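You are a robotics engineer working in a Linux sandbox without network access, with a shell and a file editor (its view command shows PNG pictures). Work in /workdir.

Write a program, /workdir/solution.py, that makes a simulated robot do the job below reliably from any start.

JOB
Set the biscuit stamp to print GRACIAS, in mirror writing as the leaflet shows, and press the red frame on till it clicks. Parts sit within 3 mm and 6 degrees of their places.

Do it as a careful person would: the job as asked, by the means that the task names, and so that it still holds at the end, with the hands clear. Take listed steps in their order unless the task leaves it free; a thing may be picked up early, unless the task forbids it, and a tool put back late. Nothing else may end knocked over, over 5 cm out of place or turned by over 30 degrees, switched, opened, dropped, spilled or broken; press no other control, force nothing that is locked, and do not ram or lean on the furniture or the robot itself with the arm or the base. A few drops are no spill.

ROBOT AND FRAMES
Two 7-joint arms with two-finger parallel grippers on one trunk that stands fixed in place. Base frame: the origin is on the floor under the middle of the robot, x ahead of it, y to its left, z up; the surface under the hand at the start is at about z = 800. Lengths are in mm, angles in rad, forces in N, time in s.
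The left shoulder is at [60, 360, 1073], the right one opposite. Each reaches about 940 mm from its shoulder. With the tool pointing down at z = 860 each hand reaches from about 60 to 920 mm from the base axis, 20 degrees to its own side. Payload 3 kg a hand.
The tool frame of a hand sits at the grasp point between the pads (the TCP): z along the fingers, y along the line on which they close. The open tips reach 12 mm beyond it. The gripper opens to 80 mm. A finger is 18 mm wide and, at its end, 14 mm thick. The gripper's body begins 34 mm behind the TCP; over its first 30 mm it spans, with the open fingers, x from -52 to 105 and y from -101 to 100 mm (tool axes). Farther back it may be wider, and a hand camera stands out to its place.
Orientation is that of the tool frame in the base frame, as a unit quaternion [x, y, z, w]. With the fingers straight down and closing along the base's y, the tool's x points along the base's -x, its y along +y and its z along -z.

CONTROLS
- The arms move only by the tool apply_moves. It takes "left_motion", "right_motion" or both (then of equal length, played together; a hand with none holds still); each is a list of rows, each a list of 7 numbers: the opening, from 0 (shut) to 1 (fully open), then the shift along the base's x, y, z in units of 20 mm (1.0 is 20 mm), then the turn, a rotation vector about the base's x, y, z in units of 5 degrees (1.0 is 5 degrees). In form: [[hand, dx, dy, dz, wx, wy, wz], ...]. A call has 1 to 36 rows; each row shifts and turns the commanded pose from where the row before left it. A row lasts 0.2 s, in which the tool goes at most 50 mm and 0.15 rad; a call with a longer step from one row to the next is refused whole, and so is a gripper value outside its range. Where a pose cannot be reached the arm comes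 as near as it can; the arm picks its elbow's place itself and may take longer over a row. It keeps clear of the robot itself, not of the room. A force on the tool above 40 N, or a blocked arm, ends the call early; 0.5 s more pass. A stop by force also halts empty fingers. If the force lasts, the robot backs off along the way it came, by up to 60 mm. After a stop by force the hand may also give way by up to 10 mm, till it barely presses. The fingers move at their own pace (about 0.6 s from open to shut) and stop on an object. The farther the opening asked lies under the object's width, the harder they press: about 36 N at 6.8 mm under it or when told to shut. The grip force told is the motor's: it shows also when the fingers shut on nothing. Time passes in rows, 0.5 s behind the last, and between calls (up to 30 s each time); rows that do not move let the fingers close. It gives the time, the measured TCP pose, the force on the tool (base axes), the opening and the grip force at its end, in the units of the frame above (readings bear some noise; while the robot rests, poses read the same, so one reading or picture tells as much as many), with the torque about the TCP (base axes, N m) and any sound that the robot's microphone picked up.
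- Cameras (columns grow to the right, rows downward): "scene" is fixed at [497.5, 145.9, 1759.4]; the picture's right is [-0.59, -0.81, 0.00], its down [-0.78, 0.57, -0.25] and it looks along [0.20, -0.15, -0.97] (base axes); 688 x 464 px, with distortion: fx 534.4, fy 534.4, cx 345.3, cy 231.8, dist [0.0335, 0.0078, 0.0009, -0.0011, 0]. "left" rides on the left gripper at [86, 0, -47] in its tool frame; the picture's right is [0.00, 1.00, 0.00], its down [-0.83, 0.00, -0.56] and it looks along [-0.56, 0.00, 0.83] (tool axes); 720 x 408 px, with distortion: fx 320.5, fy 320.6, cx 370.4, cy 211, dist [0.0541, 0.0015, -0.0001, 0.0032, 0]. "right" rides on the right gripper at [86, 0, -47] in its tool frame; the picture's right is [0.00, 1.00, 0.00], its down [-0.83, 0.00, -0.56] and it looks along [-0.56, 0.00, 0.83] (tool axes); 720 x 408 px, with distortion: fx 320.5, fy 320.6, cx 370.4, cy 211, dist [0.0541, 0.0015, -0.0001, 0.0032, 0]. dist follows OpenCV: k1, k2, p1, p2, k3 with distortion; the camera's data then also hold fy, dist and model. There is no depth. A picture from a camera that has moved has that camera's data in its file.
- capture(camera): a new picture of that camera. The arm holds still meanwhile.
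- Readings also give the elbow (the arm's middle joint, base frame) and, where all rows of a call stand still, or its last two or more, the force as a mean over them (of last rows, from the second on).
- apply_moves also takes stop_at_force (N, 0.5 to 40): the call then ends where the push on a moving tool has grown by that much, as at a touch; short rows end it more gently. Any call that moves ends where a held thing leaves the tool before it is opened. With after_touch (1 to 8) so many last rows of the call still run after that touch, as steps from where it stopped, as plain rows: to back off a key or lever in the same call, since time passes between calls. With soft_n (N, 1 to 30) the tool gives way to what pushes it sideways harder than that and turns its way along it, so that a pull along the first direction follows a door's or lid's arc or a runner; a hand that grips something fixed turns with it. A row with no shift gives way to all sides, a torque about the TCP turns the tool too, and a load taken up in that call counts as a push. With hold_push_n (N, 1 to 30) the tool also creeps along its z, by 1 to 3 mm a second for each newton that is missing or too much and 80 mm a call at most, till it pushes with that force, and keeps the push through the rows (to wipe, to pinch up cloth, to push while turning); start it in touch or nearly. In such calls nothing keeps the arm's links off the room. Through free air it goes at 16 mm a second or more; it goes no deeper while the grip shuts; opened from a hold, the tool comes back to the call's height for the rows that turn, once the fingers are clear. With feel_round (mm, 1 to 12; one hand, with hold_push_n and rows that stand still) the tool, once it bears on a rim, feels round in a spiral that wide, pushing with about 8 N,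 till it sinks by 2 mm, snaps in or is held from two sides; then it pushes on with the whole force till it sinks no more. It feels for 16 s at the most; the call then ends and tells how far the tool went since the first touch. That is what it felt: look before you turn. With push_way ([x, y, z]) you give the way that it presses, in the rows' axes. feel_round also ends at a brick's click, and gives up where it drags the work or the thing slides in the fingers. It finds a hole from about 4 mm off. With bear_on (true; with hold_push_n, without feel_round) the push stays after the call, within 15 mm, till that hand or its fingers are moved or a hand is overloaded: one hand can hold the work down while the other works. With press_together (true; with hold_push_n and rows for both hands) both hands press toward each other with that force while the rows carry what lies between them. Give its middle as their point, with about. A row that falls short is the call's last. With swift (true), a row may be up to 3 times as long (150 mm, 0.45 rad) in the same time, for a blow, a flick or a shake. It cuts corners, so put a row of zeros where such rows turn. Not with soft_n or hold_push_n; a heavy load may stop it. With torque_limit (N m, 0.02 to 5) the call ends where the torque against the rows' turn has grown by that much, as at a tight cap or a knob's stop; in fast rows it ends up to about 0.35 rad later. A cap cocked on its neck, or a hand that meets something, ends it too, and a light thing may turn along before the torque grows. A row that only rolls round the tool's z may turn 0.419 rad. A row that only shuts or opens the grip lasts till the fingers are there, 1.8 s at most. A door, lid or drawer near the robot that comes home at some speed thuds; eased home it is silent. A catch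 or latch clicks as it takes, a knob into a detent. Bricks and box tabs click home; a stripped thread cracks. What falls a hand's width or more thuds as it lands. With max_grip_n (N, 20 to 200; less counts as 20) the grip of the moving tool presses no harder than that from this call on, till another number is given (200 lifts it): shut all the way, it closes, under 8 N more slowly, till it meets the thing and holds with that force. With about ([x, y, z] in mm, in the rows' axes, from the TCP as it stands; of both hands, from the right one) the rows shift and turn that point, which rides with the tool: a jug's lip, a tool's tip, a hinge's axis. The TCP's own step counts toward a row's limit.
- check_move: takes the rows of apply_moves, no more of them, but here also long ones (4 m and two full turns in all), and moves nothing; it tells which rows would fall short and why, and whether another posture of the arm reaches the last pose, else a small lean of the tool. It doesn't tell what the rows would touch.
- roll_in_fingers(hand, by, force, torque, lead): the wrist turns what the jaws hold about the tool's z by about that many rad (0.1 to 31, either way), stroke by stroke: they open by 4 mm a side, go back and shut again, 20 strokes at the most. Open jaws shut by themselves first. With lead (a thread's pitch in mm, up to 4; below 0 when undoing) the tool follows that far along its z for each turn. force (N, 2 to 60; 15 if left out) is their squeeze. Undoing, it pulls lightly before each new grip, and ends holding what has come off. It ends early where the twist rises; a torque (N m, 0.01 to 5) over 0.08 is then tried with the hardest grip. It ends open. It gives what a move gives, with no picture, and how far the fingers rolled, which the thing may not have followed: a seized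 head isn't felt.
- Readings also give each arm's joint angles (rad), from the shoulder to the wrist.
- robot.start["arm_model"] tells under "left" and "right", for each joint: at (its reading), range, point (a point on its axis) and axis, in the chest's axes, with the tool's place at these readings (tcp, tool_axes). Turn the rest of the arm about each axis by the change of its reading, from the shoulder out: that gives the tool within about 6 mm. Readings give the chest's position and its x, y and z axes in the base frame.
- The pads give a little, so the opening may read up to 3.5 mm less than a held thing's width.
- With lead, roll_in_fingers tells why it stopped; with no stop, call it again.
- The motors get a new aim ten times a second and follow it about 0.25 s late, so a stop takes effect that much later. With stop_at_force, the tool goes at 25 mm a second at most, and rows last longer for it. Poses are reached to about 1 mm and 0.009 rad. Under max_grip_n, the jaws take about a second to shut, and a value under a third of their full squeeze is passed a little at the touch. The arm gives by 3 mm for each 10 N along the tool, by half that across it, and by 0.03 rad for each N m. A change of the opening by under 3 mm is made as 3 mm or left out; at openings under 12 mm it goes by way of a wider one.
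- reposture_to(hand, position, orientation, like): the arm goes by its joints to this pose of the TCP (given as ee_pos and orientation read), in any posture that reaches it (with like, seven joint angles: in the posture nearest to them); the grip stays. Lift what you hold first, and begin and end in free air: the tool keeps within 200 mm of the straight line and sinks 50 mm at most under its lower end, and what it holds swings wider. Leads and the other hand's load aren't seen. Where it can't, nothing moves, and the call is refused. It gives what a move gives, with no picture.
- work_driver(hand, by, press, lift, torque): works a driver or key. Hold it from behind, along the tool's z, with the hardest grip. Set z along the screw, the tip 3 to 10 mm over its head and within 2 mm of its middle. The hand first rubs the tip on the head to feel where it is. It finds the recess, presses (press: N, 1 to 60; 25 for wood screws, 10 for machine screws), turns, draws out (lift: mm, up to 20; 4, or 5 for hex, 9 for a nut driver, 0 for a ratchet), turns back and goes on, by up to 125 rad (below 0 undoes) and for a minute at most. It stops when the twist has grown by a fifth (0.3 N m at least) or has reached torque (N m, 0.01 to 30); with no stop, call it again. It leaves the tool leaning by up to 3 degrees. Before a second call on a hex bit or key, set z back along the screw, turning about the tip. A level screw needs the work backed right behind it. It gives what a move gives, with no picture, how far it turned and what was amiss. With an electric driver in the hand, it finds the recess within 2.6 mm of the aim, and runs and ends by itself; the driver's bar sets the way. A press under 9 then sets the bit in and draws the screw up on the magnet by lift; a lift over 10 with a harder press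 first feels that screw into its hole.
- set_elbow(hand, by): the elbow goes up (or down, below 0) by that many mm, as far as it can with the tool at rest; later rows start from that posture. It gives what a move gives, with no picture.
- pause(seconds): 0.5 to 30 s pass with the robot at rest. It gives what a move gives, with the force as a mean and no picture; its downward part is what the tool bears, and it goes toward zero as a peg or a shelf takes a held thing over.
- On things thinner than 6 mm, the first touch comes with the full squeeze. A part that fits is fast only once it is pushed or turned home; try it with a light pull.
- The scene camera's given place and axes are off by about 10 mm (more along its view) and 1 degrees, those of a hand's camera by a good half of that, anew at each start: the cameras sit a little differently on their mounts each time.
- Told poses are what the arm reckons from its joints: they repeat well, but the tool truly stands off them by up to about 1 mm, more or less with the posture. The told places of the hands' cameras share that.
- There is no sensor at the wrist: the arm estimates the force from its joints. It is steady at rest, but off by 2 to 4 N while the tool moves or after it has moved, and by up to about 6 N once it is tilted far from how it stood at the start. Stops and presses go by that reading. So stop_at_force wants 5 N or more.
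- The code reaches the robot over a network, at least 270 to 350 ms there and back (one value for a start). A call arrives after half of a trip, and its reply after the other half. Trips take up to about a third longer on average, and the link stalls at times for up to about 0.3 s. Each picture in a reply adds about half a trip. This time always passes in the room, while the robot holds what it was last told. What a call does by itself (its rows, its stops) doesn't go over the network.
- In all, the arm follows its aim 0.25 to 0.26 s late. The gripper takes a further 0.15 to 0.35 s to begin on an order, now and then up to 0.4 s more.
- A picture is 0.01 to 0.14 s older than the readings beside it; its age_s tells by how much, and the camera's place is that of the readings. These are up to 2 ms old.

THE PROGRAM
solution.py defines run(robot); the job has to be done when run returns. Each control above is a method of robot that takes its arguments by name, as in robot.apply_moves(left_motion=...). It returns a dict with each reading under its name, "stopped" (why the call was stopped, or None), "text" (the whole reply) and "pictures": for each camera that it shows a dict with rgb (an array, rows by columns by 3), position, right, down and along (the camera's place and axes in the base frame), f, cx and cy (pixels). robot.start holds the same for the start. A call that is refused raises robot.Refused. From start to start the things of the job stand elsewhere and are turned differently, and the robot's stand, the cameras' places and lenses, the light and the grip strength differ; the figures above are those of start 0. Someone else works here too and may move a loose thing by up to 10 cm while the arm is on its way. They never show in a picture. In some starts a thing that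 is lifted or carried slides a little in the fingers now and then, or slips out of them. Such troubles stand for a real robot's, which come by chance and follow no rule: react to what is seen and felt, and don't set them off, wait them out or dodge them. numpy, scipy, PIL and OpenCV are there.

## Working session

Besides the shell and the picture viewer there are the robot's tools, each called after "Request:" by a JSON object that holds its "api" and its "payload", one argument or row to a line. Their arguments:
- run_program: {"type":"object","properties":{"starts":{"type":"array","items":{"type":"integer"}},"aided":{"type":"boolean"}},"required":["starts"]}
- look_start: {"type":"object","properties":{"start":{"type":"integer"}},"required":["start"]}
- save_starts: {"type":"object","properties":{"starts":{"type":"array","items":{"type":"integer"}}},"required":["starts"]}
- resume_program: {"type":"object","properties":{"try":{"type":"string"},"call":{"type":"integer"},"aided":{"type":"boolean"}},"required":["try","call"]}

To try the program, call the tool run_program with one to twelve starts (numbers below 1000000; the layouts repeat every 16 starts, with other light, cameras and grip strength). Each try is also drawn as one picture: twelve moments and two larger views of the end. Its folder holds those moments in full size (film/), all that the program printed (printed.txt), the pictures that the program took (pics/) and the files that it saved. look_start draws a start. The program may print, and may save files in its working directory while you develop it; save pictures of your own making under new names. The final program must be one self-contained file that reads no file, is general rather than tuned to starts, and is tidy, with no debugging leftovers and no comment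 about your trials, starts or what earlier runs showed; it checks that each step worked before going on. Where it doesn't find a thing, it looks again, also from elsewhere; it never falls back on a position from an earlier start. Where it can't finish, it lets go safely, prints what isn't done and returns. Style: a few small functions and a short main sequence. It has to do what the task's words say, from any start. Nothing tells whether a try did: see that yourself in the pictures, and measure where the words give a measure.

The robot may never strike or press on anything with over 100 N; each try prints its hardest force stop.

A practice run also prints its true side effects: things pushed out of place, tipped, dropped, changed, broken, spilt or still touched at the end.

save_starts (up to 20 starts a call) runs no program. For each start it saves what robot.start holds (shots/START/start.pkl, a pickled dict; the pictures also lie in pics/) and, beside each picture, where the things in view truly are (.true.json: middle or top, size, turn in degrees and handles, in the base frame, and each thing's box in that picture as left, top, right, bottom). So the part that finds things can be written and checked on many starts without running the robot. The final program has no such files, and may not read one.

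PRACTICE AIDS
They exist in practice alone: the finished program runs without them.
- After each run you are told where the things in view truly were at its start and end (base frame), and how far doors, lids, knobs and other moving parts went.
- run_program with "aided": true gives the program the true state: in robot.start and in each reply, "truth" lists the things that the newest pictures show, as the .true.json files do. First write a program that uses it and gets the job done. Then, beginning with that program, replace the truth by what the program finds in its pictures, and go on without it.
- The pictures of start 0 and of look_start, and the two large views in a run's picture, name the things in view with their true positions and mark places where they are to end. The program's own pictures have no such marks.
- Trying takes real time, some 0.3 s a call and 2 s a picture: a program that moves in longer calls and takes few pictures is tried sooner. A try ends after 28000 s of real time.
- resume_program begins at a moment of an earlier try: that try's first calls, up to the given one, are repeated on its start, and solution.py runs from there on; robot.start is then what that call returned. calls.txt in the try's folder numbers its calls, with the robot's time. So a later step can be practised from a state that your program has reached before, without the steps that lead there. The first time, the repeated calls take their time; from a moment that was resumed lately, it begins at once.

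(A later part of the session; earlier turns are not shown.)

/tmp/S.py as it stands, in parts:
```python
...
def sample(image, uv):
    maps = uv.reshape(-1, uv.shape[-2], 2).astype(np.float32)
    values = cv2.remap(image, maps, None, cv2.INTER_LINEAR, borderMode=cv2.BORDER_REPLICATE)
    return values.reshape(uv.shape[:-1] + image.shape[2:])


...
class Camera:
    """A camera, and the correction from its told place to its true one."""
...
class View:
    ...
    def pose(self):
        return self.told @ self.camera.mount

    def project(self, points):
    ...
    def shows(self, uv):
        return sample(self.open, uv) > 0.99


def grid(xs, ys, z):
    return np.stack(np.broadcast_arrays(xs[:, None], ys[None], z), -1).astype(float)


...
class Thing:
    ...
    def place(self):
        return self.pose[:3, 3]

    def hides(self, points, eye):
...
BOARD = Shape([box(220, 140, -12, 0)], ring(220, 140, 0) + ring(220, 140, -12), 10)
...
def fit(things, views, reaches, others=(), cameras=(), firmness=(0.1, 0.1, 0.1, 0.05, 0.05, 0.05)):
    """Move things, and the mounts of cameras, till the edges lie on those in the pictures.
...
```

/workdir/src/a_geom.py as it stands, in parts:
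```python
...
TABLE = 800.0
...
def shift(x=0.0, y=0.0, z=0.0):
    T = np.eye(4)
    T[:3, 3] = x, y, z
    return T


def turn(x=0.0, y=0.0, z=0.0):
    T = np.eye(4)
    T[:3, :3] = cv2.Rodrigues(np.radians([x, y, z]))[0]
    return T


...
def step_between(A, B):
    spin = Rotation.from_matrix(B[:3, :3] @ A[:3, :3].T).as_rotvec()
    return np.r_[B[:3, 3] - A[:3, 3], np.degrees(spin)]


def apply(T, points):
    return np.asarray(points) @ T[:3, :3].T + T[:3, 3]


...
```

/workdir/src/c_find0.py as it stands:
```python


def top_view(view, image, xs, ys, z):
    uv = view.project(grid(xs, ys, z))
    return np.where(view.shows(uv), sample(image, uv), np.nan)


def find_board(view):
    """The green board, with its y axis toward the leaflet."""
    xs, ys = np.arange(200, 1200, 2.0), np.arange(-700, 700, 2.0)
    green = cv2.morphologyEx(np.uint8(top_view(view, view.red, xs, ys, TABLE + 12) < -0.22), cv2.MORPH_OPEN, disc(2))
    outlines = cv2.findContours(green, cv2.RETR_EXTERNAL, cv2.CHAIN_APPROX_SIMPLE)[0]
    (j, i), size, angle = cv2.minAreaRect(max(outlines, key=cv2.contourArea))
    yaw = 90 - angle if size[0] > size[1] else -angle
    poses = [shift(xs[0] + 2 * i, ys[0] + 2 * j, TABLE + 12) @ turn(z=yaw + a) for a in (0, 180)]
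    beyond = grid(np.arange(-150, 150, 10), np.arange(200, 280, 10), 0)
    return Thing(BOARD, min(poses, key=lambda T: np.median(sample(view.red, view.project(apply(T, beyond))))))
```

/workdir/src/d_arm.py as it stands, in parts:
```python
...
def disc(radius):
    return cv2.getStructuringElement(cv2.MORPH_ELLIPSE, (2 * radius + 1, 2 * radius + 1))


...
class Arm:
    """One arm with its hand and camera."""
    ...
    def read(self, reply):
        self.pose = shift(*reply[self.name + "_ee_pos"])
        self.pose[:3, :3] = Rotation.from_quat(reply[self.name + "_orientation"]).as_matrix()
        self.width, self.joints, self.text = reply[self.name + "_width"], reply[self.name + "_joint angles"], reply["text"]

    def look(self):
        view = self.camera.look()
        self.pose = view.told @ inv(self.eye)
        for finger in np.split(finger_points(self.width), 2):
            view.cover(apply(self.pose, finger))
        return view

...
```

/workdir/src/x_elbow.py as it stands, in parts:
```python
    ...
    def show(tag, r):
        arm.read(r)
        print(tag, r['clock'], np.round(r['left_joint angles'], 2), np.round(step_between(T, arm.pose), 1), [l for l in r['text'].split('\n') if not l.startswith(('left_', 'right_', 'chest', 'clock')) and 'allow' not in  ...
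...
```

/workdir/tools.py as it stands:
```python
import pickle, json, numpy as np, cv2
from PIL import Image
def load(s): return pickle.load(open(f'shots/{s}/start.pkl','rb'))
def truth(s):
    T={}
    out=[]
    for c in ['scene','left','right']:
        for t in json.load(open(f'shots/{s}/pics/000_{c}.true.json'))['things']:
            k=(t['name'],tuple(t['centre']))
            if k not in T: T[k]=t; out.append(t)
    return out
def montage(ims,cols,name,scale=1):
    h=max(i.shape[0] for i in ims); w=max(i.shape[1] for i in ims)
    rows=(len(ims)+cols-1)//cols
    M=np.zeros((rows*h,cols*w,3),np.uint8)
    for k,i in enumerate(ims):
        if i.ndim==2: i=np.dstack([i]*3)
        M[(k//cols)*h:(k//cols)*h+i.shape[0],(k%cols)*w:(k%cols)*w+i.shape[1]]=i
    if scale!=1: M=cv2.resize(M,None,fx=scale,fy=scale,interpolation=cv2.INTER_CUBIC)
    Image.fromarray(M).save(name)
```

Request:
{"api": "run_program", "payload": {
  "starts": [1,4,5,6,7,8,10,11,12,13,14],
  "aided": true
}}

```text
start 1: the program ran to its end; ended at 73 s after 27 calls; force stops 0; side effects: none; picture: runs/012_start1/film.png
truly, at the start (base frame, mm): stamp block middle [530.0, 70.0, 831.0], turned 90.0 degrees; letter g tile middle [596.0, 144.0, 824.0], turned -72.0 degrees; letter r tile middle [455.0, 25.0, 824.0], turned 174.0 degrees; letter a tile middle [456.0, 241.0, 824.0], turned -69.0 degrees; letter c tile middle [659.0, -109.0, 824.0], turned 139.0 degrees; letter i tile middle [630.0, 330.0, 812.0], turned 10.0 degrees; letter a tile middle [662.0, 17.0, 824.0], turned 103.0 degrees; letter s tile middle [478.0, 307.0, 812.0], turned -177.0 degrees; stamp frame middle [768.0, 139.0, 818.0], turned 131.0 degrees; letter p tile middle [610.0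, 260.0, 824.0], turned -88.0 degrees; letter u tile middle [615.0, -120.0, 824.0], turned 93.0 degrees; dough ball middle [553.0, 355.0, 820.0]; letter e tile middle [530.0, -65.0, 824.0], turned 89.0 degrees; dough ball middle [547.0, 433.0, 820.0]; dough ball middle [478.0, 443.0, 817.0]; white thread middle [636.0, 458.0, 801.0]
truly, at the end (base frame, mm): stamp block middle [530.0, 70.0, 831.0], turned 90.0 degrees; letter g tile middle [596.0, 144.0, 824.0], turned -72.0 degrees; letter r tile middle [455.0, 25.0, 824.0], turned 174.0 degrees; letter a tile middle [456.0, 241.0, 824.0], turned -69.0 degrees; letter c tile middle [659.0, -109.0, 824.0], turned 139.0 degrees; letter i tile middle [630.0, 330.0, 812.0], turned 10.0 degrees; letter a tile middle [662.0, 17.0, 824.0], turned 103.0 degrees; letter s tile middle [478.0, 307.0, 812.0], turned -177.0 degrees; stamp frame middle [768.0, 139.0, 818.0], turned 131.0 degrees; wooden biscuit press middle [685.0, -405.0, 843.0], turned -90.0 degrees; dough ball middle [547.0, 433.0, 820.0]; dough ball middle [566.0, 565.0, 818.0]; dough ball middle [522.0, 515.0, 819.0]; dough ball middle [553.0, 355.0, 820.0]; dough ball middle [478.0, 443.0, 817.0]; dough ball middle [501.0, 591.0, 820.0]
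rp -0.86 rp -0.382

start 4: the program ran to its end; ended at 72 s after 27 calls; force stops 0; side effects: none; picture: runs/012_start4/film.png
truly, at the start (base frame, mm): stamp block middle [720.0, -20.0, 831.0], turned -90.0 degrees; letter g tile middle [728.0, -238.0, 824.0], turned -176.0 degrees; letter r tile middle [763.0, 113.0, 824.0], turned 95.0 degrees; letter a tile middle [576.0, -122.0, 824.0], turned -36.0 degrees; letter c tile middle [656.0, 58.0, 824.0], turned 60.0 degrees; letter i tile middle [779.0, -253.0, 818.0], turned 27.0 degrees; letter a tile middle [758.0, 168.0, 824.0], turned 13.0 degrees; letter s tile middle [602.0, -309.0, 812.0], turned 27.0 degrees; stamp frame middle [563.0, -30.0, 822.0], turned 29.0 degrees; wooden biscuit press middle [565.0, 455.0, 843.0], turned 90.0 degrees; letter u tile middle [635.0, 170.0, 824.0], turned -87.0 degrees; letter p tile middle [640.0, -210.0, 824.0], turned 92.0 degrees; dough ball middle [697.0, -305.0, 820.0]; letter e tile middle [720.0, 115.0, 824.0], turned -91.0 degrees; white thread middle [614.0, -408.0, 801.0]; small green board middle [660.0, -20.0, 806.0], turned -90.0 degrees
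truly, at the end (base frame, mm): stamp block middle [720.0, -20.0, 831.0], turned -90.0 degrees; letter g tile middle [728.0, -238.0, 824.0], turned -176.0 degrees; letter r tile middle [763.0, 113.0, 824.0], turned 95.0 degrees; letter a tile middle [576.0, -122.0, 824.0], turned -36.0 degrees; letter c tile middle [656.0, 58.0, 824.0], turned 60.0 degrees; letter i tile middle [779.0, -253.0, 818.0], turned 27.0 degrees; letter a tile middle [758.0, 168.0, 824.0], turned 13.0 degrees; letter s tile middle [602.0, -309.0, 812.0], turned 27.0 degrees; stamp frame middle [563.0, -30.0, 822.0], turned 29.0 degrees; wooden biscuit press middle [565.0, 455.0, 843.0], turned 90.0 degrees; dough ball middle [684.0, -515.0, 818.0]; dough ball middle [728.0, -465.0, 819.0]; dough ball middle [703.0, -382.0, 820.0]; white thread middle [614.0, -408.0, 801.0]; dough ball middle [749.0, -540.0, 820.0]; weighing scale middle [838.0, 400.0, 858.0], turned 90.0 degrees
rp -0.387 rp -0.396

start 5: the program ran to its end; ended at 73 s after 27 calls; force stops 0; side effects: none; picture: runs/012_start5/film.png
truly, at the start (base frame, mm): stamp block middle [720.0, -120.0, 831.0], turned -90.0 degrees; letter g tile middle [577.0, -236.0, 824.0], turned 112.0 degrees; letter r tile middle [787.0, -13.0, 824.0], turned -129.0 degrees; letter a tile middle [647.0, -366.0, 812.0], turned -145.0 degrees; letter c tile middle [655.0, 13.0, 824.0], turned 142.0 degrees; letter i tile middle [783.0, -357.0, 809.0], turned -37.0 degrees; letter a tile middle [544.0, -32.0, 824.0], turned 89.0 degrees; letter s tile middle [781.0, -291.0, 824.0], turned -104.0 degrees; stamp frame middle [478.0, -179.0, 810.0], turned 94.0 degrees; letter p tile middle [640.0, -310.0,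 824.0], turned 92.0 degrees; letter u tile middle [635.0, 70.0, 824.0], turned -87.0 degrees; wooden biscuit press middle [565.0, 355.0, 843.0], turned 90.0 degrees; weighing scale middle [838.0, 300.0, 858.0], turned 90.0 degrees; small green board middle [660.0, -120.0, 806.0], turned -90.0 degrees; dough ball middle [697.0, -405.0, 820.0]; letter e tile middle [720.0, 15.0, 824.0], turned -91.0 degrees
truly, at the end (base frame, mm): stamp block middle [720.0, -120.0, 831.0], turned -90.0 degrees; letter g tile middle [577.0, -236.0, 824.0], turned 112.0 degrees; letter r tile middle [787.0, -13.0, 824.0], turned -129.0 degrees; letter a tile middle [647.0, -366.0, 812.0], turned -145.0 degrees; letter c tile middle [655.0, 13.0, 824.0], turned 142.0 degrees; letter i tile middle [783.0, -357.0, 809.0], turned -37.0 degrees; letter a tile middle [544.0, -32.0, 824.0], turned 89.0 degrees; letter s tile middle [781.0, -291.0, 824.0], turned -104.0 degrees; stamp frame middle [478.0, -179.0, 810.0], turned 94.0 degrees; dough ball middle [703.0, -483.0, 820.0]; dough ball middle [697.0, -405.0, 820.0]; white thread middle [614.0, -508.0, 801.0]; wooden biscuit press middle [565.0, 355.0, 843.0], turned 90.0 degrees; dough ball middle [728.0, -565.0, 819.0]; dough ball middle [684.0, -615.0, 818.0]; dough ball middle [772.0, -493.0, 817.0]
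rp -0.38 rp -0.431

start 6: the program ran to its end; ended at 68 s after 26 calls; force stops 0; side effects: none; picture: runs/012_start6/film.png
truly, at the start (base frame, mm): stamp block middle [530.0, 70.0, 831.0], turned 90.0 degrees; letter g tile middle [495.0, 254.0, 824.0], turned -1.0 degrees; letter r tile middle [475.0, -13.0, 824.0], turned 153.0 degrees; letter a tile middle [627.0, 326.0, 812.0], turned -113.0 degrees; letter c tile middle [723.0, -91.0, 824.0], turned -53.0 degrees; letter i tile middle [676.0, 337.0, 812.0], turned -5.0 degrees; letter a tile middle [495.0, -141.0, 824.0], turned 77.0 degrees; letter s tile middle [476.0, 320.0, 809.0], turned -146.0 degrees; stamp frame middle [758.0, 197.0, 810.0], turned 87.0 degrees; dough ball middle [553.0, 355.0, 820.0]; letter p tile middle [610.0, 260.0, 824.0], turned -88.0 degrees; dough block middle [375.0, 359.0, 811.0]; dough ball middle [547.0, 433.0, 820.0]; dough ball middle [478.0, 443.0, 817.0]; stamp leaflet middle [325.0, 60.0, 933.0], turned 90.0 degrees; letter u tile middle [615.0, -120.0, 824.0], turned 93.0 degrees
truly, at the end (base frame, mm): stamp block middle [530.0, 70.0, 831.0], turned 90.0 degrees; letter g tile middle [495.0, 254.0, 824.0], turned -1.0 degrees; letter r tile middle [475.0, -13.0, 824.0], turned 153.0 degrees; letter a tile middle [627.0, 326.0, 812.0], turned -113.0 degrees; letter c tile middle [723.0, -91.0, 824.0], turned -53.0 degrees; letter i tile middle [676.0, 337.0, 812.0], turned -5.0 degrees; letter a tile middle [495.0, -141.0, 824.0], turned 77.0 degrees; letter s tile middle [476.0, 320.0, 809.0], turned -146.0 degrees; stamp frame middle [758.0, 197.0, 810.0], turned 87.0 degrees; wooden biscuit press middle [685.0, -405.0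, 843.0], turned -90.0 degrees; dough ball middle [547.0, 433.0, 820.0]; dough ball middle [566.0, 565.0, 818.0]; dough ball middle [522.0, 515.0, 819.0]; dough ball middle [553.0, 355.0, 820.0]; dough ball middle [478.0, 443.0, 817.0]; dough ball middle [501.0, 591.0, 820.0]
rp -1.018

start 7: the program ran to its end; ended at 70 s after 27 calls; force stops 0; side effects: none; picture: runs/012_start7/film.png
truly, at the start (base frame, mm): stamp block middle [630.0, 70.0, 831.0], turned 90.0 degrees; letter g tile middle [729.0, 344.0, 812.0], turned -104.0 degrees; letter r tile middle [718.0, -71.0, 824.0], turned -175.0 degrees; letter a tile middle [536.0, 198.0, 809.0], turned 155.0 degrees; letter c tile middle [571.0, -123.0, 824.0], turned 171.0 degrees; letter i tile middle [724.0, 223.0, 824.0], turned -110.0 degrees; letter a tile middle [774.0, -135.0, 824.0], turned 171.0 degrees; letter s tile middle [768.0, 242.0, 824.0], turned 94.0 degrees; stamp frame middle [866.0, -12.0, 818.0], turned 14.0 degrees; weighing scale middle [512.0, -350.0, 858.0], turned -90.0 degrees; scale tare key middle [384.0, -390.0, 865.0], slid to -0.0 (shut 0.0, open 2.0); scale power key middle [384.0, -441.0, 865.0], slid to -0.0 (shut 0.0, open 2.0); stamp leaflet middle [422.0, 56.0, 933.0], turned 89.0 degrees; letter e tile middle [630.0, -65.0, 824.0], turned 89.0 degrees; letter u tile middle [715.0, -120.0, 824.0], turned 93.0 degrees; dough block middle [475.0, 359.0, 811.0]
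truly, at the end (base frame, mm): stamp block middle [630.0, 70.0, 831.0], turned 90.0 degrees; letter g tile middle [729.0, 344.0, 812.0], turned -104.0 degrees; letter r tile middle [718.0, -71.0, 824.0], turned -175.0 degrees; letter a tile middle [536.0, 198.0, 809.0], turned 155.0 degrees; letter c tile middle [571.0, -123.0, 824.0], turned 171.0 degrees; letter i tile middle [724.0, 223.0, 824.0], turned -110.0 degrees; letter a tile middle [774.0, -135.0, 824.0], turned 171.0 degrees; letter s tile middle [768.0, 242.0, 824.0], turned 94.0 degrees; stamp frame middle [866.0, -12.0, 818.0], turned 14.0 degrees; dough ball middle [622.0, 515.0, 819.0]; dough ball middle [647.0, 433.0, 820.0]; dough ball middle [578.0, 443.0, 817.0]; weighing scale middle [512.0, -350.0, 858.0], turned -90.0 degrees; dough ball middle [545.0, 535.0, 819.0]; dough ball middle [666.0, 565.0, 818.0]; dough ball middle [601.0, 591.0, 820.0]
truly, parts that move: scale tare key slides from 0 (shut) to 2 (open) mm: -0 at the start, -0 to -0 on the way, -0 at the end; scale power key slides from 0 (shut) to 2 (open) mm: -0 at the start, -0 to -0 on the way, -0 at the end
rp -0.456 rp -0.401

start 8: the program ran to its end; ended at 73 s after 27 calls; force stops 0; side effects: none; picture: runs/012_start8/film.png
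truly, at the start (base frame, mm): stamp block middle [720.0, -120.0, 831.0], turned -90.0 degrees; letter g tile middle [622.0, -238.0, 824.0], turned 61.0 degrees; letter r tile middle [606.0, -92.0, 824.0], turned -36.0 degrees; letter a tile middle [656.0, -367.0, 809.0], turned 143.0 degrees; letter c tile middle [769.0, 1.0, 824.0], turned 77.0 degrees; letter i tile middle [815.0, -280.0, 813.0], turned 97.0 degrees; letter a tile middle [677.0, 55.0, 824.0], turned -2.0 degrees; letter s tile middle [609.0, -179.0, 824.0], turned -3.0 degrees; stamp frame middle [487.0, -10.0, 817.0], turned -65.0 degrees; letter p tile middle [640.0, -310.0, 824.0], turned 92.0 degrees; letter u tile middle [635.0, 70.0, 824.0], turned -87.0 degrees; wooden biscuit press middle [565.0, 355.0, 843.0], turned 90.0 degrees; dough ball middle [697.0, -405.0, 820.0]; weighing scale middle [838.0, 300.0, 858.0], turned 90.0 degrees; letter e tile middle [720.0, 15.0, 824.0], turned -91.0 degrees; small green board middle [660.0, -120.0, 806.0], turned -90.0 degrees
truly, at the end (base frame, mm): stamp block middle [720.0, -120.0, 831.0], turned -90.0 degrees; letter g tile middle [622.0, -238.0, 824.0], turned 61.0 degrees; letter r tile middle [606.0, -92.0, 824.0], turned -36.0 degrees; letter a tile middle [656.0, -367.0, 809.0], turned 143.0 degrees; letter c tile middle [769.0, 1.0, 824.0], turned 77.0 degrees; letter i tile middle [815.0, -280.0, 813.0], turned 97.0 degrees; letter a tile middle [677.0, 55.0, 824.0], turned -2.0 degrees; letter s tile middle [609.0, -179.0, 824.0], turned -3.0 degrees; stamp frame middle [487.0, -10.0, 817.0], turned -65.0 degrees; dough ball middle [703.0, -482.0, 820.0]; dough ball middle [697.0, -405.0, 820.0]; white thread middle [614.0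, -508.0, 801.0]; wooden biscuit press middle [565.0, 355.0, 843.0], turned 90.0 degrees; dough ball middle [728.0, -565.0, 819.0]; dough ball middle [684.0, -615.0, 818.0]; dough ball middle [772.0, -493.0, 817.0]
rp -0.403 rp -0.389

start 10: the program ran to its end; ended at 73 s after 27 calls; force stops 0; side effects: none; picture: runs/012_start10/film.png
truly, at the start (base frame, mm): stamp block middle [501.0, -108.0, 830.0], turned 163.0 degrees; letter g tile middle [743.0, -305.0, 824.0], turned -54.0 degrees; letter r tile middle [590.0, 78.0, 824.0], turned -136.0 degrees; letter a tile middle [694.0, -355.0, 816.0], turned -1.0 degrees; letter c tile middle [665.0, 27.0, 824.0], turned -37.0 degrees; letter i tile middle [702.0, -311.0, 824.0], turned -175.0 degrees; letter a tile middle [629.0, -13.0, 824.0], turned 94.0 degrees; letter s tile middle [582.0, -380.0, 812.0], turned -77.0 degrees; stamp frame middle [518.0, -251.0, 822.0], turned 43.0 degrees; letter u tile middle [635.0, 70.0, 824.0], turned -87.0 degrees; wooden biscuit press middle [565.0, 355.0, 843.0], turned 90.0 degrees; letter p tile middle [640.0, -310.0, 824.0], turned 92.0 degrees; letter e tile middle [720.0, 15.0, 824.0], turned -91.0 degrees; weighing scale middle [838.0, 300.0, 858.0], turned 90.0 degrees; dough ball middle [697.0, -405.0, 820.0]; white thread middle [614.0, -508.0, 801.0]
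truly, at the end (base frame, mm): stamp block middle [501.0, -108.0, 830.0], turned 163.0 degrees; letter g tile middle [743.0, -305.0, 824.0], turned -54.0 degrees; letter r tile middle [590.0, 78.0, 824.0], turned -136.0 degrees; letter a tile middle [694.0, -355.0, 816.0], turned -1.0 degrees; letter c tile middle [665.0, 27.0, 824.0], turned -37.0 degrees; letter i tile middle [702.0, -311.0, 824.0], turned -175.0 degrees; letter a tile middle [629.0, -13.0, 824.0], turned 94.0 degrees; letter s tile middle [582.0, -380.0, 812.0], turned -77.0 degrees; stamp frame middle [518.0, -251.0, 822.0], turned 43.0 degrees; dough ball middle [703.0, -483.0, 820.0]; dough ball middle [697.0, -405.0, 820.0]; white thread middle [614.0, -508.0, 801.0]; wooden biscuit press middle [565.0, 355.0, 843.0], turned 90.0 degrees; dough ball middle [728.0, -565.0, 819.0]; dough ball middle [684.0, -615.0, 818.0]; dough ball middle [772.0, -493.0, 817.0]
rp -0.421 rp -0.438

start 11: the program ran to its end; ended at 74 s after 27 calls; force stops 0; side effects: none; picture: runs/012_start11/film.png
truly, at the start (base frame, mm): stamp block middle [728.0, 105.0, 831.0], turned -82.0 degrees; letter g tile middle [597.0, 322.0, 813.0], turned 133.0 degrees; letter r tile middle [502.0, 11.0, 824.0], turned 15.0 degrees; letter a tile middle [494.0, 219.0, 824.0], turned -63.0 degrees; letter c tile middle [451.0, -88.0, 824.0], turned 177.0 degrees; letter i tile middle [622.0, 345.0, 812.0], turned -40.0 degrees; letter a tile middle [595.0, -29.0, 824.0], turned 170.0 degrees; letter s tile middle [533.0, 112.0, 824.0], turned -13.0 degrees; stamp frame middle [650.0, 70.0, 822.0], turned 90.0 degrees; weighing scale middle [412.0, -350.0, 858.0], turned -90.0 degrees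; dough ball middle [553.0, 355.0, 820.0]; letter p tile middle [610.0, 260.0, 824.0], turned -88.0 degrees; letter u tile middle [615.0, -120.0, 824.0], turned 93.0 degrees; letter e tile middle [530.0, -65.0, 824.0], turned 89.0 degrees; dough ball middle [547.0, 433.0, 820.0]; dough block middle [374.0, 359.0, 811.0]
truly, at the end (base frame, mm): stamp block middle [728.0, 105.0, 831.0], turned -82.0 degrees; letter g tile middle [597.0, 322.0, 813.0], turned 133.0 degrees; letter r tile middle [502.0, 11.0, 824.0], turned 15.0 degrees; letter a tile middle [494.0, 219.0, 824.0], turned -63.0 degrees; letter c tile middle [451.0, -88.0, 824.0], turned 177.0 degrees; letter i tile middle [622.0, 345.0, 812.0], turned -40.0 degrees; letter a tile middle [595.0, -29.0, 824.0], turned 170.0 degrees; letter s tile middle [533.0, 112.0, 824.0], turned -13.0 degrees; stamp frame middle [650.0, 70.0, 822.0], turned 90.0 degrees; wooden biscuit press middle [685.0, -405.0, 843.0], turned -90.0 degrees; dough ball middle [547.0, 433.0, 820.0]; dough ball middle [566.0, 565.0, 818.0]; dough ball middle [522.0, 515.0, 819.0]; dough ball middle [553.0, 355.0, 820.0]; dough ball middle [478.0, 443.0, 817.0]; dough ball middle [501.0, 591.0, 820.0]
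rp -0.918 rp -0.398

start 12: the program ran to its end; ended at 71 s after 27 calls; force stops 0; side effects: none; picture: runs/012_start12/film.png
truly, at the start (base frame, mm): stamp block middle [526.0, 62.0, 831.0], turned 76.0 degrees; letter g tile middle [653.0, 355.0, 812.0], turned 10.0 degrees; letter r tile middle [714.0, 50.0, 824.0], turned 9.0 degrees; letter a tile middle [491.0, 217.0, 824.0], turned -42.0 degrees; letter c tile middle [667.0, -121.0, 824.0], turned 126.0 degrees; letter i tile middle [653.0, 196.0, 824.0], turned -180.0 degrees; letter a tile middle [462.0, -138.0, 824.0], turned 119.0 degrees; letter s tile middle [649.0, 314.0, 812.0], turned 70.0 degrees; stamp frame middle [761.0, 142.0, 819.0], turned 31.0 degrees; letter p tile middle [610.0, 260.0, 824.0], turned -88.0 degrees; dough ball middle [553.0, 355.0, 820.0]; weighing scale middle [412.0, -350.0, 858.0], turned -90.0 degrees; letter e tile middle [530.0, -65.0, 824.0], turned 89.0 degrees; small green board middle [590.0, 70.0, 806.0], turned 90.0 degrees; letter u tile middle [615.0, -120.0, 824.0], turned 93.0 degrees; dough ball middle [547.0, 433.0, 820.0]
truly, at the end (base frame, mm): stamp block middle [526.0, 62.0, 831.0], turned 76.0 degrees; letter g tile middle [653.0, 355.0, 812.0], turned 10.0 degrees; letter r tile middle [714.0, 50.0, 824.0], turned 9.0 degrees; letter a tile middle [491.0, 217.0, 824.0], turned -42.0 degrees; letter c tile middle [667.0, -121.0, 824.0], turned 126.0 degrees; letter i tile middle [653.0, 196.0, 824.0], turned -180.0 degrees; letter a tile middle [462.0, -138.0, 824.0], turned 119.0 degrees; letter s tile middle [649.0, 314.0, 812.0], turned 70.0 degrees; stamp frame middle [761.0, 142.0, 819.0], turned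 31.0 degrees; wooden biscuit press middle [685.0, -405.0, 843.0], turned -90.0 degrees; dough ball middle [547.0, 433.0, 820.0]; dough ball middle [566.0, 565.0, 818.0]; dough ball middle [522.0, 515.0, 819.0]; dough ball middle [553.0, 355.0, 820.0]; dough ball middle [478.0, 443.0, 817.0]; dough ball middle [501.0, 591.0, 820.0]
rp -0.824 rp -0.417

start 13: the program ran to its end; ended at 74 s after 27 calls; force stops 0; side effects: none; picture: runs/012_start13/film.png
truly, at the start (base frame, mm): stamp block middle [813.0, 38.0, 819.0], turned -90.0 degrees; letter g tile middle [603.0, 177.0, 824.0], turned -23.0 degrees; letter r tile middle [733.0, -158.0, 824.0], turned 163.0 degrees; letter a tile middle [658.0, 96.0, 824.0], turned 62.0 degrees; letter c tile middle [776.0, -154.0, 824.0], turned -55.0 degrees; letter i tile middle [648.0, 261.0, 812.0], turned 28.0 degrees; letter a tile middle [485.0, -146.0, 809.0], turned 105.0 degrees; letter s tile middle [544.0, 197.0, 824.0], turned 60.0 degrees; stamp frame middle [807.0, 252.0, 810.0], turned -93.0 degrees; weighing scale middle [462.0, -400.0, 858.0], turned -90.0 degrees; stamp leaflet middle [375.0, 10.0, 933.0], turned 90.0 degrees; letter u tile middle [665.0, -170.0, 824.0], turned 92.0 degrees; dough block middle [425.0, 309.0, 811.0]; dough ball middle [603.0, 305.0, 820.0]; letter e tile middle [580.0, -115.0, 824.0], turned 89.0 degrees; wooden biscuit press middle [735.0, -455.0, 843.0], turned -90.0 degrees
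truly, at the end (base frame, mm): stamp block middle [813.0, 38.0, 819.0], turned -90.0 degrees; letter g tile middle [603.0, 177.0, 824.0], turned -23.0 degrees; letter r tile middle [733.0, -158.0, 824.0], turned 163.0 degrees; letter a tile middle [658.0, 96.0, 824.0], turned 62.0 degrees; letter c tile middle [776.0, -154.0, 824.0], turned -55.0 degrees; letter i tile middle [648.0, 261.0, 812.0], turned 28.0 degrees; letter a tile middle [485.0, -146.0, 809.0], turned 105.0 degrees; letter s tile middle [544.0, 197.0, 824.0], turned 60.0 degrees; stamp frame middle [807.0, 252.0, 810.0], turned -93.0 degrees; dough ball middle [616.0, 515.0, 818.0]; dough ball middle [572.0, 465.0, 819.0]; weighing scale middle [462.0, -400.0, 858.0], turned -90.0 degrees; dough ball middle [551.0, 541.0, 820.0]; wooden biscuit press middle [735.0, -455.0, 843.0], turned -90.0 degrees; dough ball middle [597.0, 383.0, 820.0]; dough ball middle [495.0, 485.0, 819.0]
rp -0.415 rp -0.356

start 14: the program ran to its end; ended at 68 s after 26 calls; force stops 0; side effects: none; picture: runs/012_start14/film.png
truly, at the start (base frame, mm): stamp block middle [624.0, -41.0, 831.0], turned 102.0 degrees; letter g tile middle [899.0, -175.0, 824.0], turned 152.0 degrees; letter r tile middle [891.0, 94.0, 824.0], turned -80.0 degrees; letter a tile middle [757.0, -115.0, 824.0], turned -7.0 degrees; letter c tile middle [729.0, 64.0, 824.0], turned -115.0 degrees; letter i tile middle [719.0, -101.0, 824.0], turned -91.0 degrees; letter a tile middle [721.0, 127.0, 824.0], turned -109.0 degrees; letter s tile middle [847.0, -261.0, 812.0], turned -150.0 degrees; stamp frame middle [605.0, -253.0, 817.0], turned -178.0 degrees; letter u tile middle [735.0, 170.0, 824.0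], turned -87.0 degrees; letter p tile middle [740.0, -210.0, 824.0], turned 92.0 degrees; letter e tile middle [820.0, 115.0, 824.0], turned -91.0 degrees; wooden biscuit press middle [665.0, 455.0, 843.0], turned 90.0 degrees; dough ball middle [797.0, -305.0, 820.0]
truly, at the end (base frame, mm): stamp block middle [624.0, -41.0, 831.0], turned 102.0 degrees; letter g tile middle [899.0, -175.0, 824.0], turned 152.0 degrees; letter r tile middle [891.0, 94.0, 824.0], turned -80.0 degrees; letter a tile middle [757.0, -115.0, 824.0], turned -7.0 degrees; letter c tile middle [729.0, 64.0, 824.0], turned -115.0 degrees; letter i tile middle [719.0, -101.0, 824.0], turned -91.0 degrees; letter a tile middle [721.0, 127.0, 824.0], turned -109.0 degrees; letter s tile middle [847.0, -261.0, 812.0], turned -150.0 degrees; stamp frame middle [605.0, -253.0, 817.0], turned -178.0 degrees; wooden biscuit press middle [665.0, 455.0, 843.0], turned 90.0 degrees; white thread middle [714.0, -408.0, 801.0]; dough ball middle [784.0, -515.0, 818.0]; dough ball middle [803.0, -383.0, 820.0]; dough ball middle [828.0, -465.0, 819.0]; dough ball middle [849.0, -541.0, 820.0]; dough ball middle [797.0, -305.0, 820.0]
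rp -0.351
```

```bash
cd /workdir && python3 -c "
from tools import *
D=pickle.load(open('runs/012_start8/log.pkl','rb'))
montage([l['pic']['rgb'] for l in D['log']],3,'v/a.png',0.7)
"
```

```text
(no output)
```

View /workdir/v/a.png

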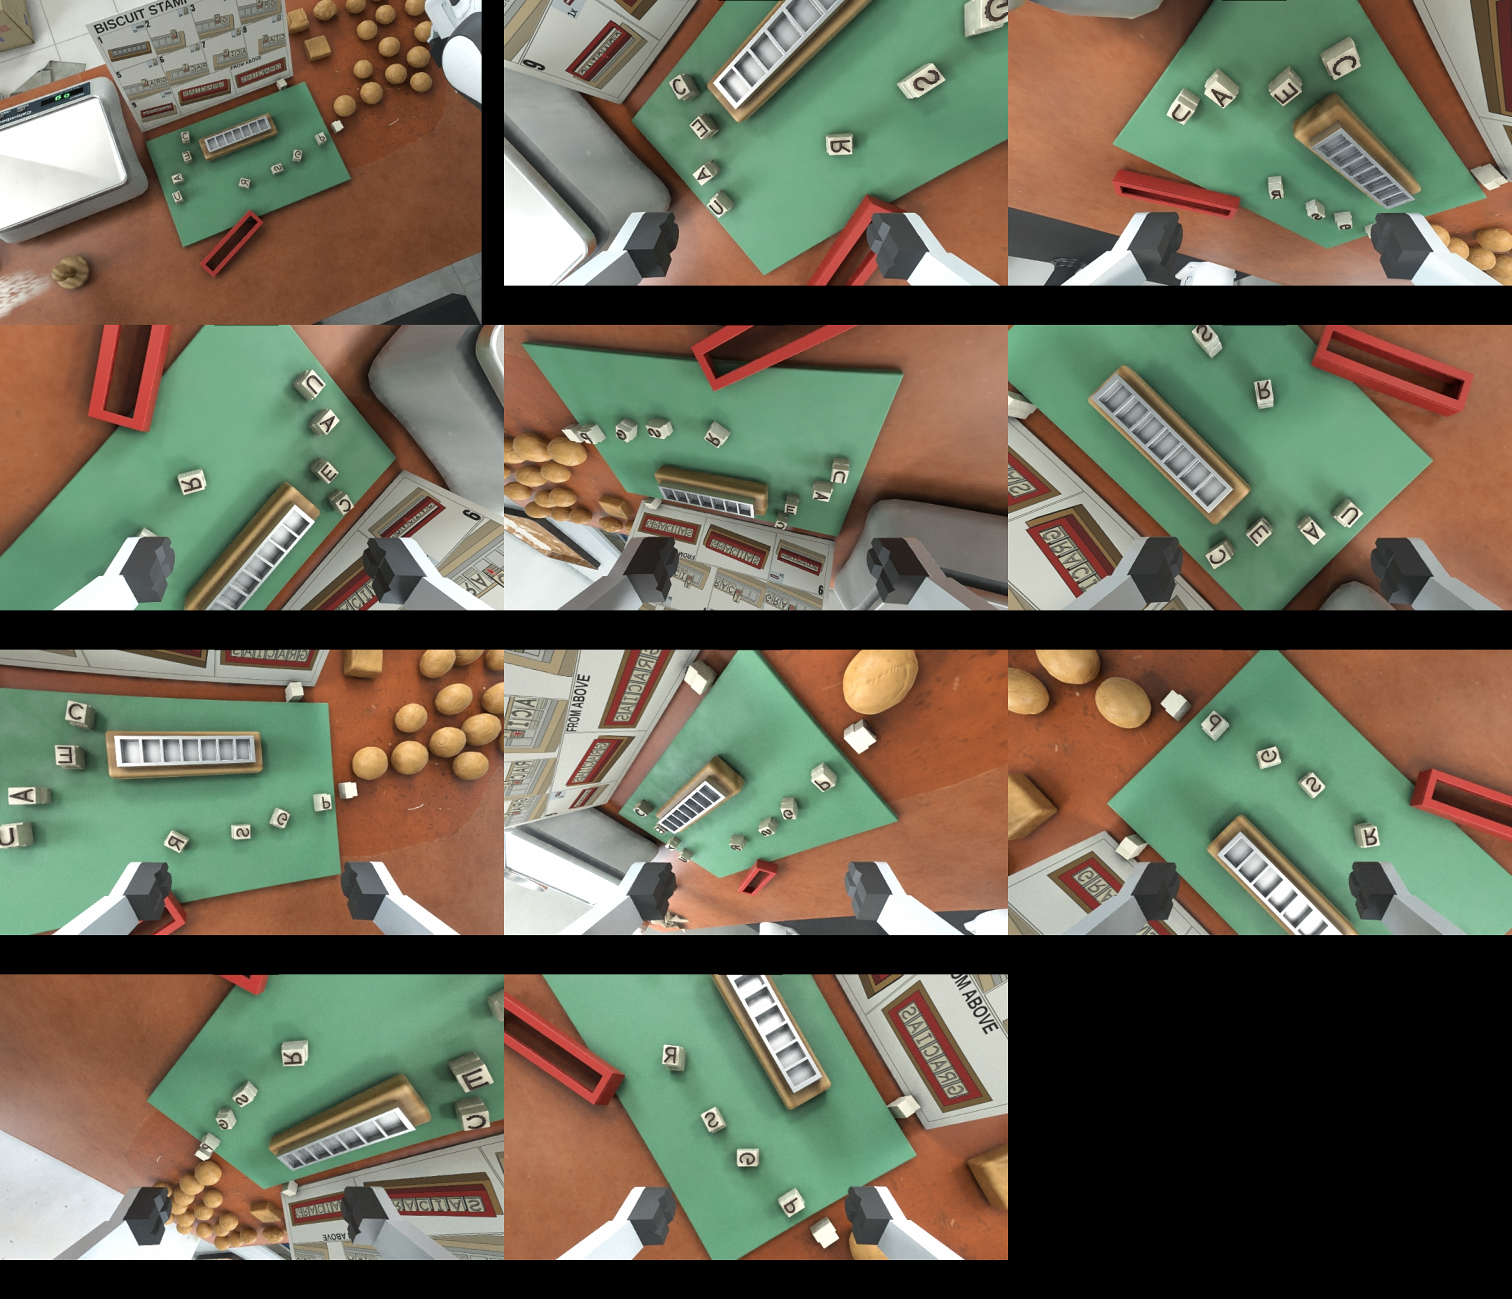

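```bash
cd /workdir && cat > off.py <<'EOF'
# offline harness
import pickle, glob, types, numpy as np, cv2, time
from tools import montage, truth
np.set_printoptions(suppress=True,precision=2,linewidth=200)
def lib(parts='a_geom b_view c_find d_arm'):
    S=types.ModuleType('S')
    for p in parts.split(): exec(compile(open(f'/workdir/src/{p}.py').read(),p+'.py','exec'),S.__dict__)
    return S
SURV={0:'009',3:'009',**{n:'012' for n in (1,4,5,6,7,8,10,11,12,13,14)}}
def survey(S,n):
    D=pickle.load(open(f'runs/{SURV[n]}_start{n}/log.pkl','rb'))
    class R:
        start=D['start']
        def capture(s,camera): return dict(pictures={camera:s.pic})
    r=R(); arms={k:S.Arm(r,k) for k in('left','right')}; scene=S.Camera(r,'scene'); views=[]; T={}
    for l in D['log']:
        r.pic=l['pic']
        if l['cam']=='scene': views.append(scene.look())
        else: arms[l['cam']].read(l['r']); views.append(arms[l['cam']].look())
        for t in l['truth']: T[(t['name'],tuple(np.round(np.array(t['centre'])/5)))]=t
    return views,[arms['left'].camera,arms['right'].camera,scene],list(T.values()),arms
def overlay(S,v,things,sc=3,pad=12,crop=True,col=(255,0,255)):
    im=cv2.resize(v.image,None,fx=sc,fy=sc,interpolation=cv2.INTER_CUBIC).clip(0,255).astype(np.uint8); U=[]
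    for t in things:
        P=S.apply(t.pose,t.shape.points); u=v.project(P); U.append(u); u=u[~t.hides(P,v.pose[:3,3])]
        for p in u:
            if abs(p).max()<5000: cv2.circle(im,tuple(np.round((p+.5)*sc-.5).astype(int)),1 if sc>3 else 0,col,-1)
    if not crop: return im
    u=np.concatenate(U); lo=np.maximum(u.min(0)-pad,0); hi=np.maximum(u.max(0)+pad,lo+5)
    return im[int(lo[1]*sc):int(hi[1]*sc),int(lo[0]*sc):int(hi[0]*sc)]
EOF
cp src/c_find0.py src/c_find.py
cat > t3.py <<'EOF'
from off import *
S=lib()
for n in SURV:
    V,C,T,A=survey(S,n); t0=time.time()
    b=S.find_board(V[0])
    q=S.fit([b],V,(30,20,12,6,3,2,2),cameras=C,firmness=(.01,.01,3,10,10,.01))
    tb=[t for t in T if 'board' in t['name']]
    print(n,round(q,2),b.place,S.step_between(np.eye(4),b.pose)[3:],tb[0]['centre'] if tb else None,[S.step_between(np.eye(4),c.mount) for c in C],round(time.time()-t0,1))
EOF
python3 t3.py | sed 's/array//g'
```

```text
0 0.72 [706.55 -19.61 811.88] [ -0.18   0.08 -88.66] [706.0, -19.0, 806.0] [([ 1.99, -0.01, -6.96, -0.7 ,  0.04, -0.36]), ([ 1.84,  1.68,  4.51, -0.15,  0.67, -0.67]), ([-4.45, -1.79,  5.4 , -0.1 , -1.01, -2.1 ])] 0.1
3 0.64 [660.31 -70.02 812.31] [  0.06   0.1  -89.47] [660.0, -70.0, 806.0] [([ -2.14,   4.01, -10.86,   0.68,   0.63,  -0.28]), ([-3.03,  6.33, 10.44,  0.16, -0.1 , -0.8 ]), ([ 1.92,  1.5 , -7.23, -0.22,  1.03,  0.22])] 0.1
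1 0.73 [589.75  70.46 811.44] [-0.07  0.04 90.48] [590.0, 70.0, 806.0] [([-2.18, -3.13,  2.1 ,  0.21,  0.42,  0.1 ]), ([ 0.2 ,  7.05, -3.34,  0.35,  0.22, -0.18]), ([ 0.49, -3.85,  0.42,  0.55,  0.68,  0.05])] 0.1
4 0.71 [660.25 -19.2  811.75] [ -0.15  -0.16 -89.37] [660.0, -20.0, 806.0] [([-5.74,  9.34,  0.52,  0.02,  0.66, -0.79]), ([ 2.32, -3.69, -0.48, -0.34,  0.07, -0.66]), ([-1.9 , -4.16, 17.51, -0.1 , -0.17, -0.39])] 0.1
5 0.79 [ 660.2  -119.06  811.52] [ -0.03  -0.08 -89.6 ] [660.0, -120.0, 806.0] [([ 0.38, -1.32, -4.7 , -0.3 ,  0.37, -0.48]), ([ 0.33,  1.29,  4.67,  0.12,  0.93, -0.9 ]), ([ 0.13, -1.79,  0.03,  0.58,  0.02,  0.07])] 0.1
6 0.66 [590.04  70.32 810.58] [ 0.07  0.07 90.58] [590.0, 70.0, 806.0] [([-0.65,  0.41,  4.57,  0.54,  0.66, -0.39]), ([-3.26,  0.38,  1.14, -0.14,  0.43, -0.33]), ([  0.65,  -0.16, -17.81,   0.1 ,   0.9 ,  -0.23])] 0.1
7 0.73 [690.32  69.7  811.65] [ 0.13  0.25 90.12] [690.0, 70.0, 806.0] [([-1.51, -4.49,  6.09, -0.22,  0.06, -0.26]), ([-0.33,  4.03, -8.57, -0.1 ,  0.82, -0.27]), ([-3.51,  1.55,  5.15, -0.86, -0.89,  0.1 ])] 0.1
8 0.77 [ 659.82 -119.33  811.49] [ -0.19  -0.04 -89.46] [660.0, -120.0, 806.0] [([-4.46,  7.29,  2.7 , -0.09,  0.31, -0.53]), ([-0.95,  2.93, -7.2 ,  0.18,  0.67, -0.18]), ([-2.01, -2.68, -3.04, -0.  ,  0.08, -0.09])] 0.1
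10 0.7 [ 659.99 -119.81  811.51] [  0.11  -0.12 -90.7 ] [660.0, -120.0, 806.0] [([ 0.42, -4.21, -1.52, -0.17, -0.71,  1.21]), ([ 0.66, -0.27, -3.03,  0.26,  0.46,  0.49]), ([-0.67, -1.53,  2.01,  0.25, -0.05,  0.22])] 0.1
11 0.65 [588.93  70.48 811.45] [-0.01  0.01 89.61] [590.0, 70.0, 806.0] [([-4.06, -4.58, -4.42,  0.16, -0.46,  0.32]), ([ 2.02,  3.66, -7.12,  0.48, -0.96,  0.07]), ([-1.01, -2.77,  3.41,  0.04,  0.07,  0.25])] 0.1
12 0.71 [588.72  70.25 812.13] [ 0.07 -0.06 89.78] [590.0, 70.0, 806.0] [([ 3.86, -6.01,  9.24, -0.35,  0.01,  0.16]), ([ 2.61,  5.81,  0.18,  0.14,  0.07, -0.24]), ([-0.55, -2.01, 16.19, -0.49, -0.29,  0.63])] 0.1
13 0.45 [638.88  52.93 811.46] [-0.03  0.15 90.35] [640.0, 20.0, 806.0] [([ 2.3 ,  3.19,  3.35, -0.01,  0.64, -0.52]), ([ -6.75, -19.72,   9.47,  -3.32,   0.01,  -0.62]), ([ 0.94, -0.63,  3.48, -0.54,  0.2 ,  0.26])] 0.1
14 0.5 [759.88 -19.59 811.76] [  0.14  -0.16 -90.33] [760.0, -20.0, 806.0] [([ 3.99, -0.72,  2.04, -0.34, -0.54,  0.35]), ([-0.42,  2.96, 15.37,  0.08,  0.05,  0.07]), ([-0.56, -1.68, 11.04,  0.27,  0.08,  0.5 ])] 0.1
```

```bash
cd /workdir && cat > src/c_find.py <<'EOF'


# ---------------------------------------------------------------- finding things

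def ramp(values, low, high):
    return np.clip((values - low) / (high - low), 0, 1)


def green(view):
    return ramp(view.red, -0.15, -0.3)


def scarlet(view):
    return ramp(view.red + view.blue, 0.35, 0.7)


def pale(view):
    return (1 - green(view)) * ramp(view.red, 0.38, 0.22) * ramp(view.blue, -0.55, -0.35)


def gather(views, colour, points):
    """How much each point has a colour in each view; nan where it does not show."""
    uvs = [view.project(points) for view in views]
    return np.array([np.where(v.shows(uv), sample(colour(v), uv), np.nan) for v, uv in zip(views, uvs)])


def mean_of(values, weights=1.0):
    weights = np.isfinite(values) * weights
    return (np.nan_to_num(values) * weights).sum(0) / np.maximum(weights.sum(0), 1e-6)


def find_board(views):
    """The green board, with its y axis toward the leaflet."""
    points = grid(np.arange(200, 1200, 2), np.arange(-700, 700, 2), TABLE + 12)
    mask = cv2.morphologyEx(np.uint8(mean_of(gather(views, green, points)) > 0.5), cv2.MORPH_OPEN, disc(2))
    outlines = cv2.findContours(mask, cv2.RETR_EXTERNAL, cv2.CHAIN_APPROX_SIMPLE)[0]
    (j, i), size, angle = cv2.minAreaRect(max(outlines, key=cv2.contourArea))
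    yaw = 90 - angle if size[0] > size[1] else -angle
    poses = [shift(*points[round(i), round(j)]) @ turn(z=yaw + half) for half in (0, 180)]
    beyond = grid(np.arange(-150, 150, 10), np.arange(200, 280, 10), 30)
    return Thing(BOARD, max(poses, key=lambda T: mean_of(gather(views, pale, apply(T, beyond))).mean()))
EOF
cat > t3.py <<'EOF'
from off import *
S=lib(); ims=[]
for n in SURV:
    V,C,T,A=survey(S,n); t0=time.time()
    b=S.find_board(V[1:]); p0=b.place.copy()
    q=S.fit([b],V,(30,20,12,6,3,2,2),cameras=C,firmness=(.01,.01,3,10,10,.01))
    tb=[t for t in T if 'board' in t['name']]
    print(n,round(q,2),p0,b.place,S.step_between(np.eye(4),b.pose)[3:],tb[0]['centre'] if tb else None,round(time.time()-t0,1))
    if n in(8,13,4,6):
        G=S.grid(np.arange(-380,380,1.),np.arange(-300,230,1.),0); G[...,2]=np.where((abs(G[...,0])<220)&(abs(G[...,1])<140),9,-3)
        m=S.mean_of(S.gather(V,S.pale,S.apply(b.pose,G)))
        ims.append((m.T[::-1]*255).astype(np.uint8))
montage(ims,2,'v/a.png')
EOF
python3 t3.py | sed 's/array//g'
```

```text
0 0.72 [702. -22. 812.] [706.55 -19.62 811.89] [ -0.18   0.08 -88.66] [706.0, -19.0, 806.0] 0.4
3 0.64 [660. -72. 812.] [660.31 -70.02 812.31] [  0.06   0.1  -89.47] [660.0, -70.0, 806.0] 0.3
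1 0.73 [590.  70. 812.] [589.75  70.46 811.44] [-0.07  0.04 90.48] [590.0, 70.0, 806.0] 0.3
4 0.71 [660. -20. 812.] [659.85 -18.97 811.56] [ -0.1   -0.17 -89.62] [660.0, -20.0, 806.0] 0.3
5 0.8 [ 660. -120.  812.] [ 660.2  -119.05  811.52] [ -0.04  -0.08 -89.6 ] [660.0, -120.0, 806.0] 0.3
6 0.66 [590.  68. 812.] [590.03  70.31 810.59] [ 0.07  0.06 90.59] [590.0, 70.0, 806.0] 0.3
7 0.73 [690.  72. 812.] [690.32  69.7  811.64] [ 0.13  0.25 90.13] [690.0, 70.0, 806.0] 0.3
8 0.77 [ 660. -118.  812.] [ 659.83 -119.34  811.49] [ -0.19  -0.03 -89.46] [660.0, -120.0, 806.0] 0.3
10 0.7 [ 660. -118.  812.] [ 660.   -119.8   811.53] [  0.1   -0.11 -90.7 ] [660.0, -120.0, 806.0] 0.3
11 0.65 [588.  72. 812.] [588.95  70.48 811.42] [-0.    0.01 89.62] [590.0, 70.0, 806.0] 0.3
12 0.71 [592.  68. 812.] [588.73  70.25 812.14] [ 0.07 -0.06 89.78] [590.0, 70.0, 806.0] 0.3
13 0.72 [640.  24. 812.] [640.06  20.1  811.47] [ 0.21 -0.07 90.74] [640.0, 20.0, 806.0] 0.3
14 0.51 [760. -24. 812.] [759.9  -19.58 811.78] [  0.13  -0.16 -90.33] [760.0, -20.0, 806.0] 0.3
```

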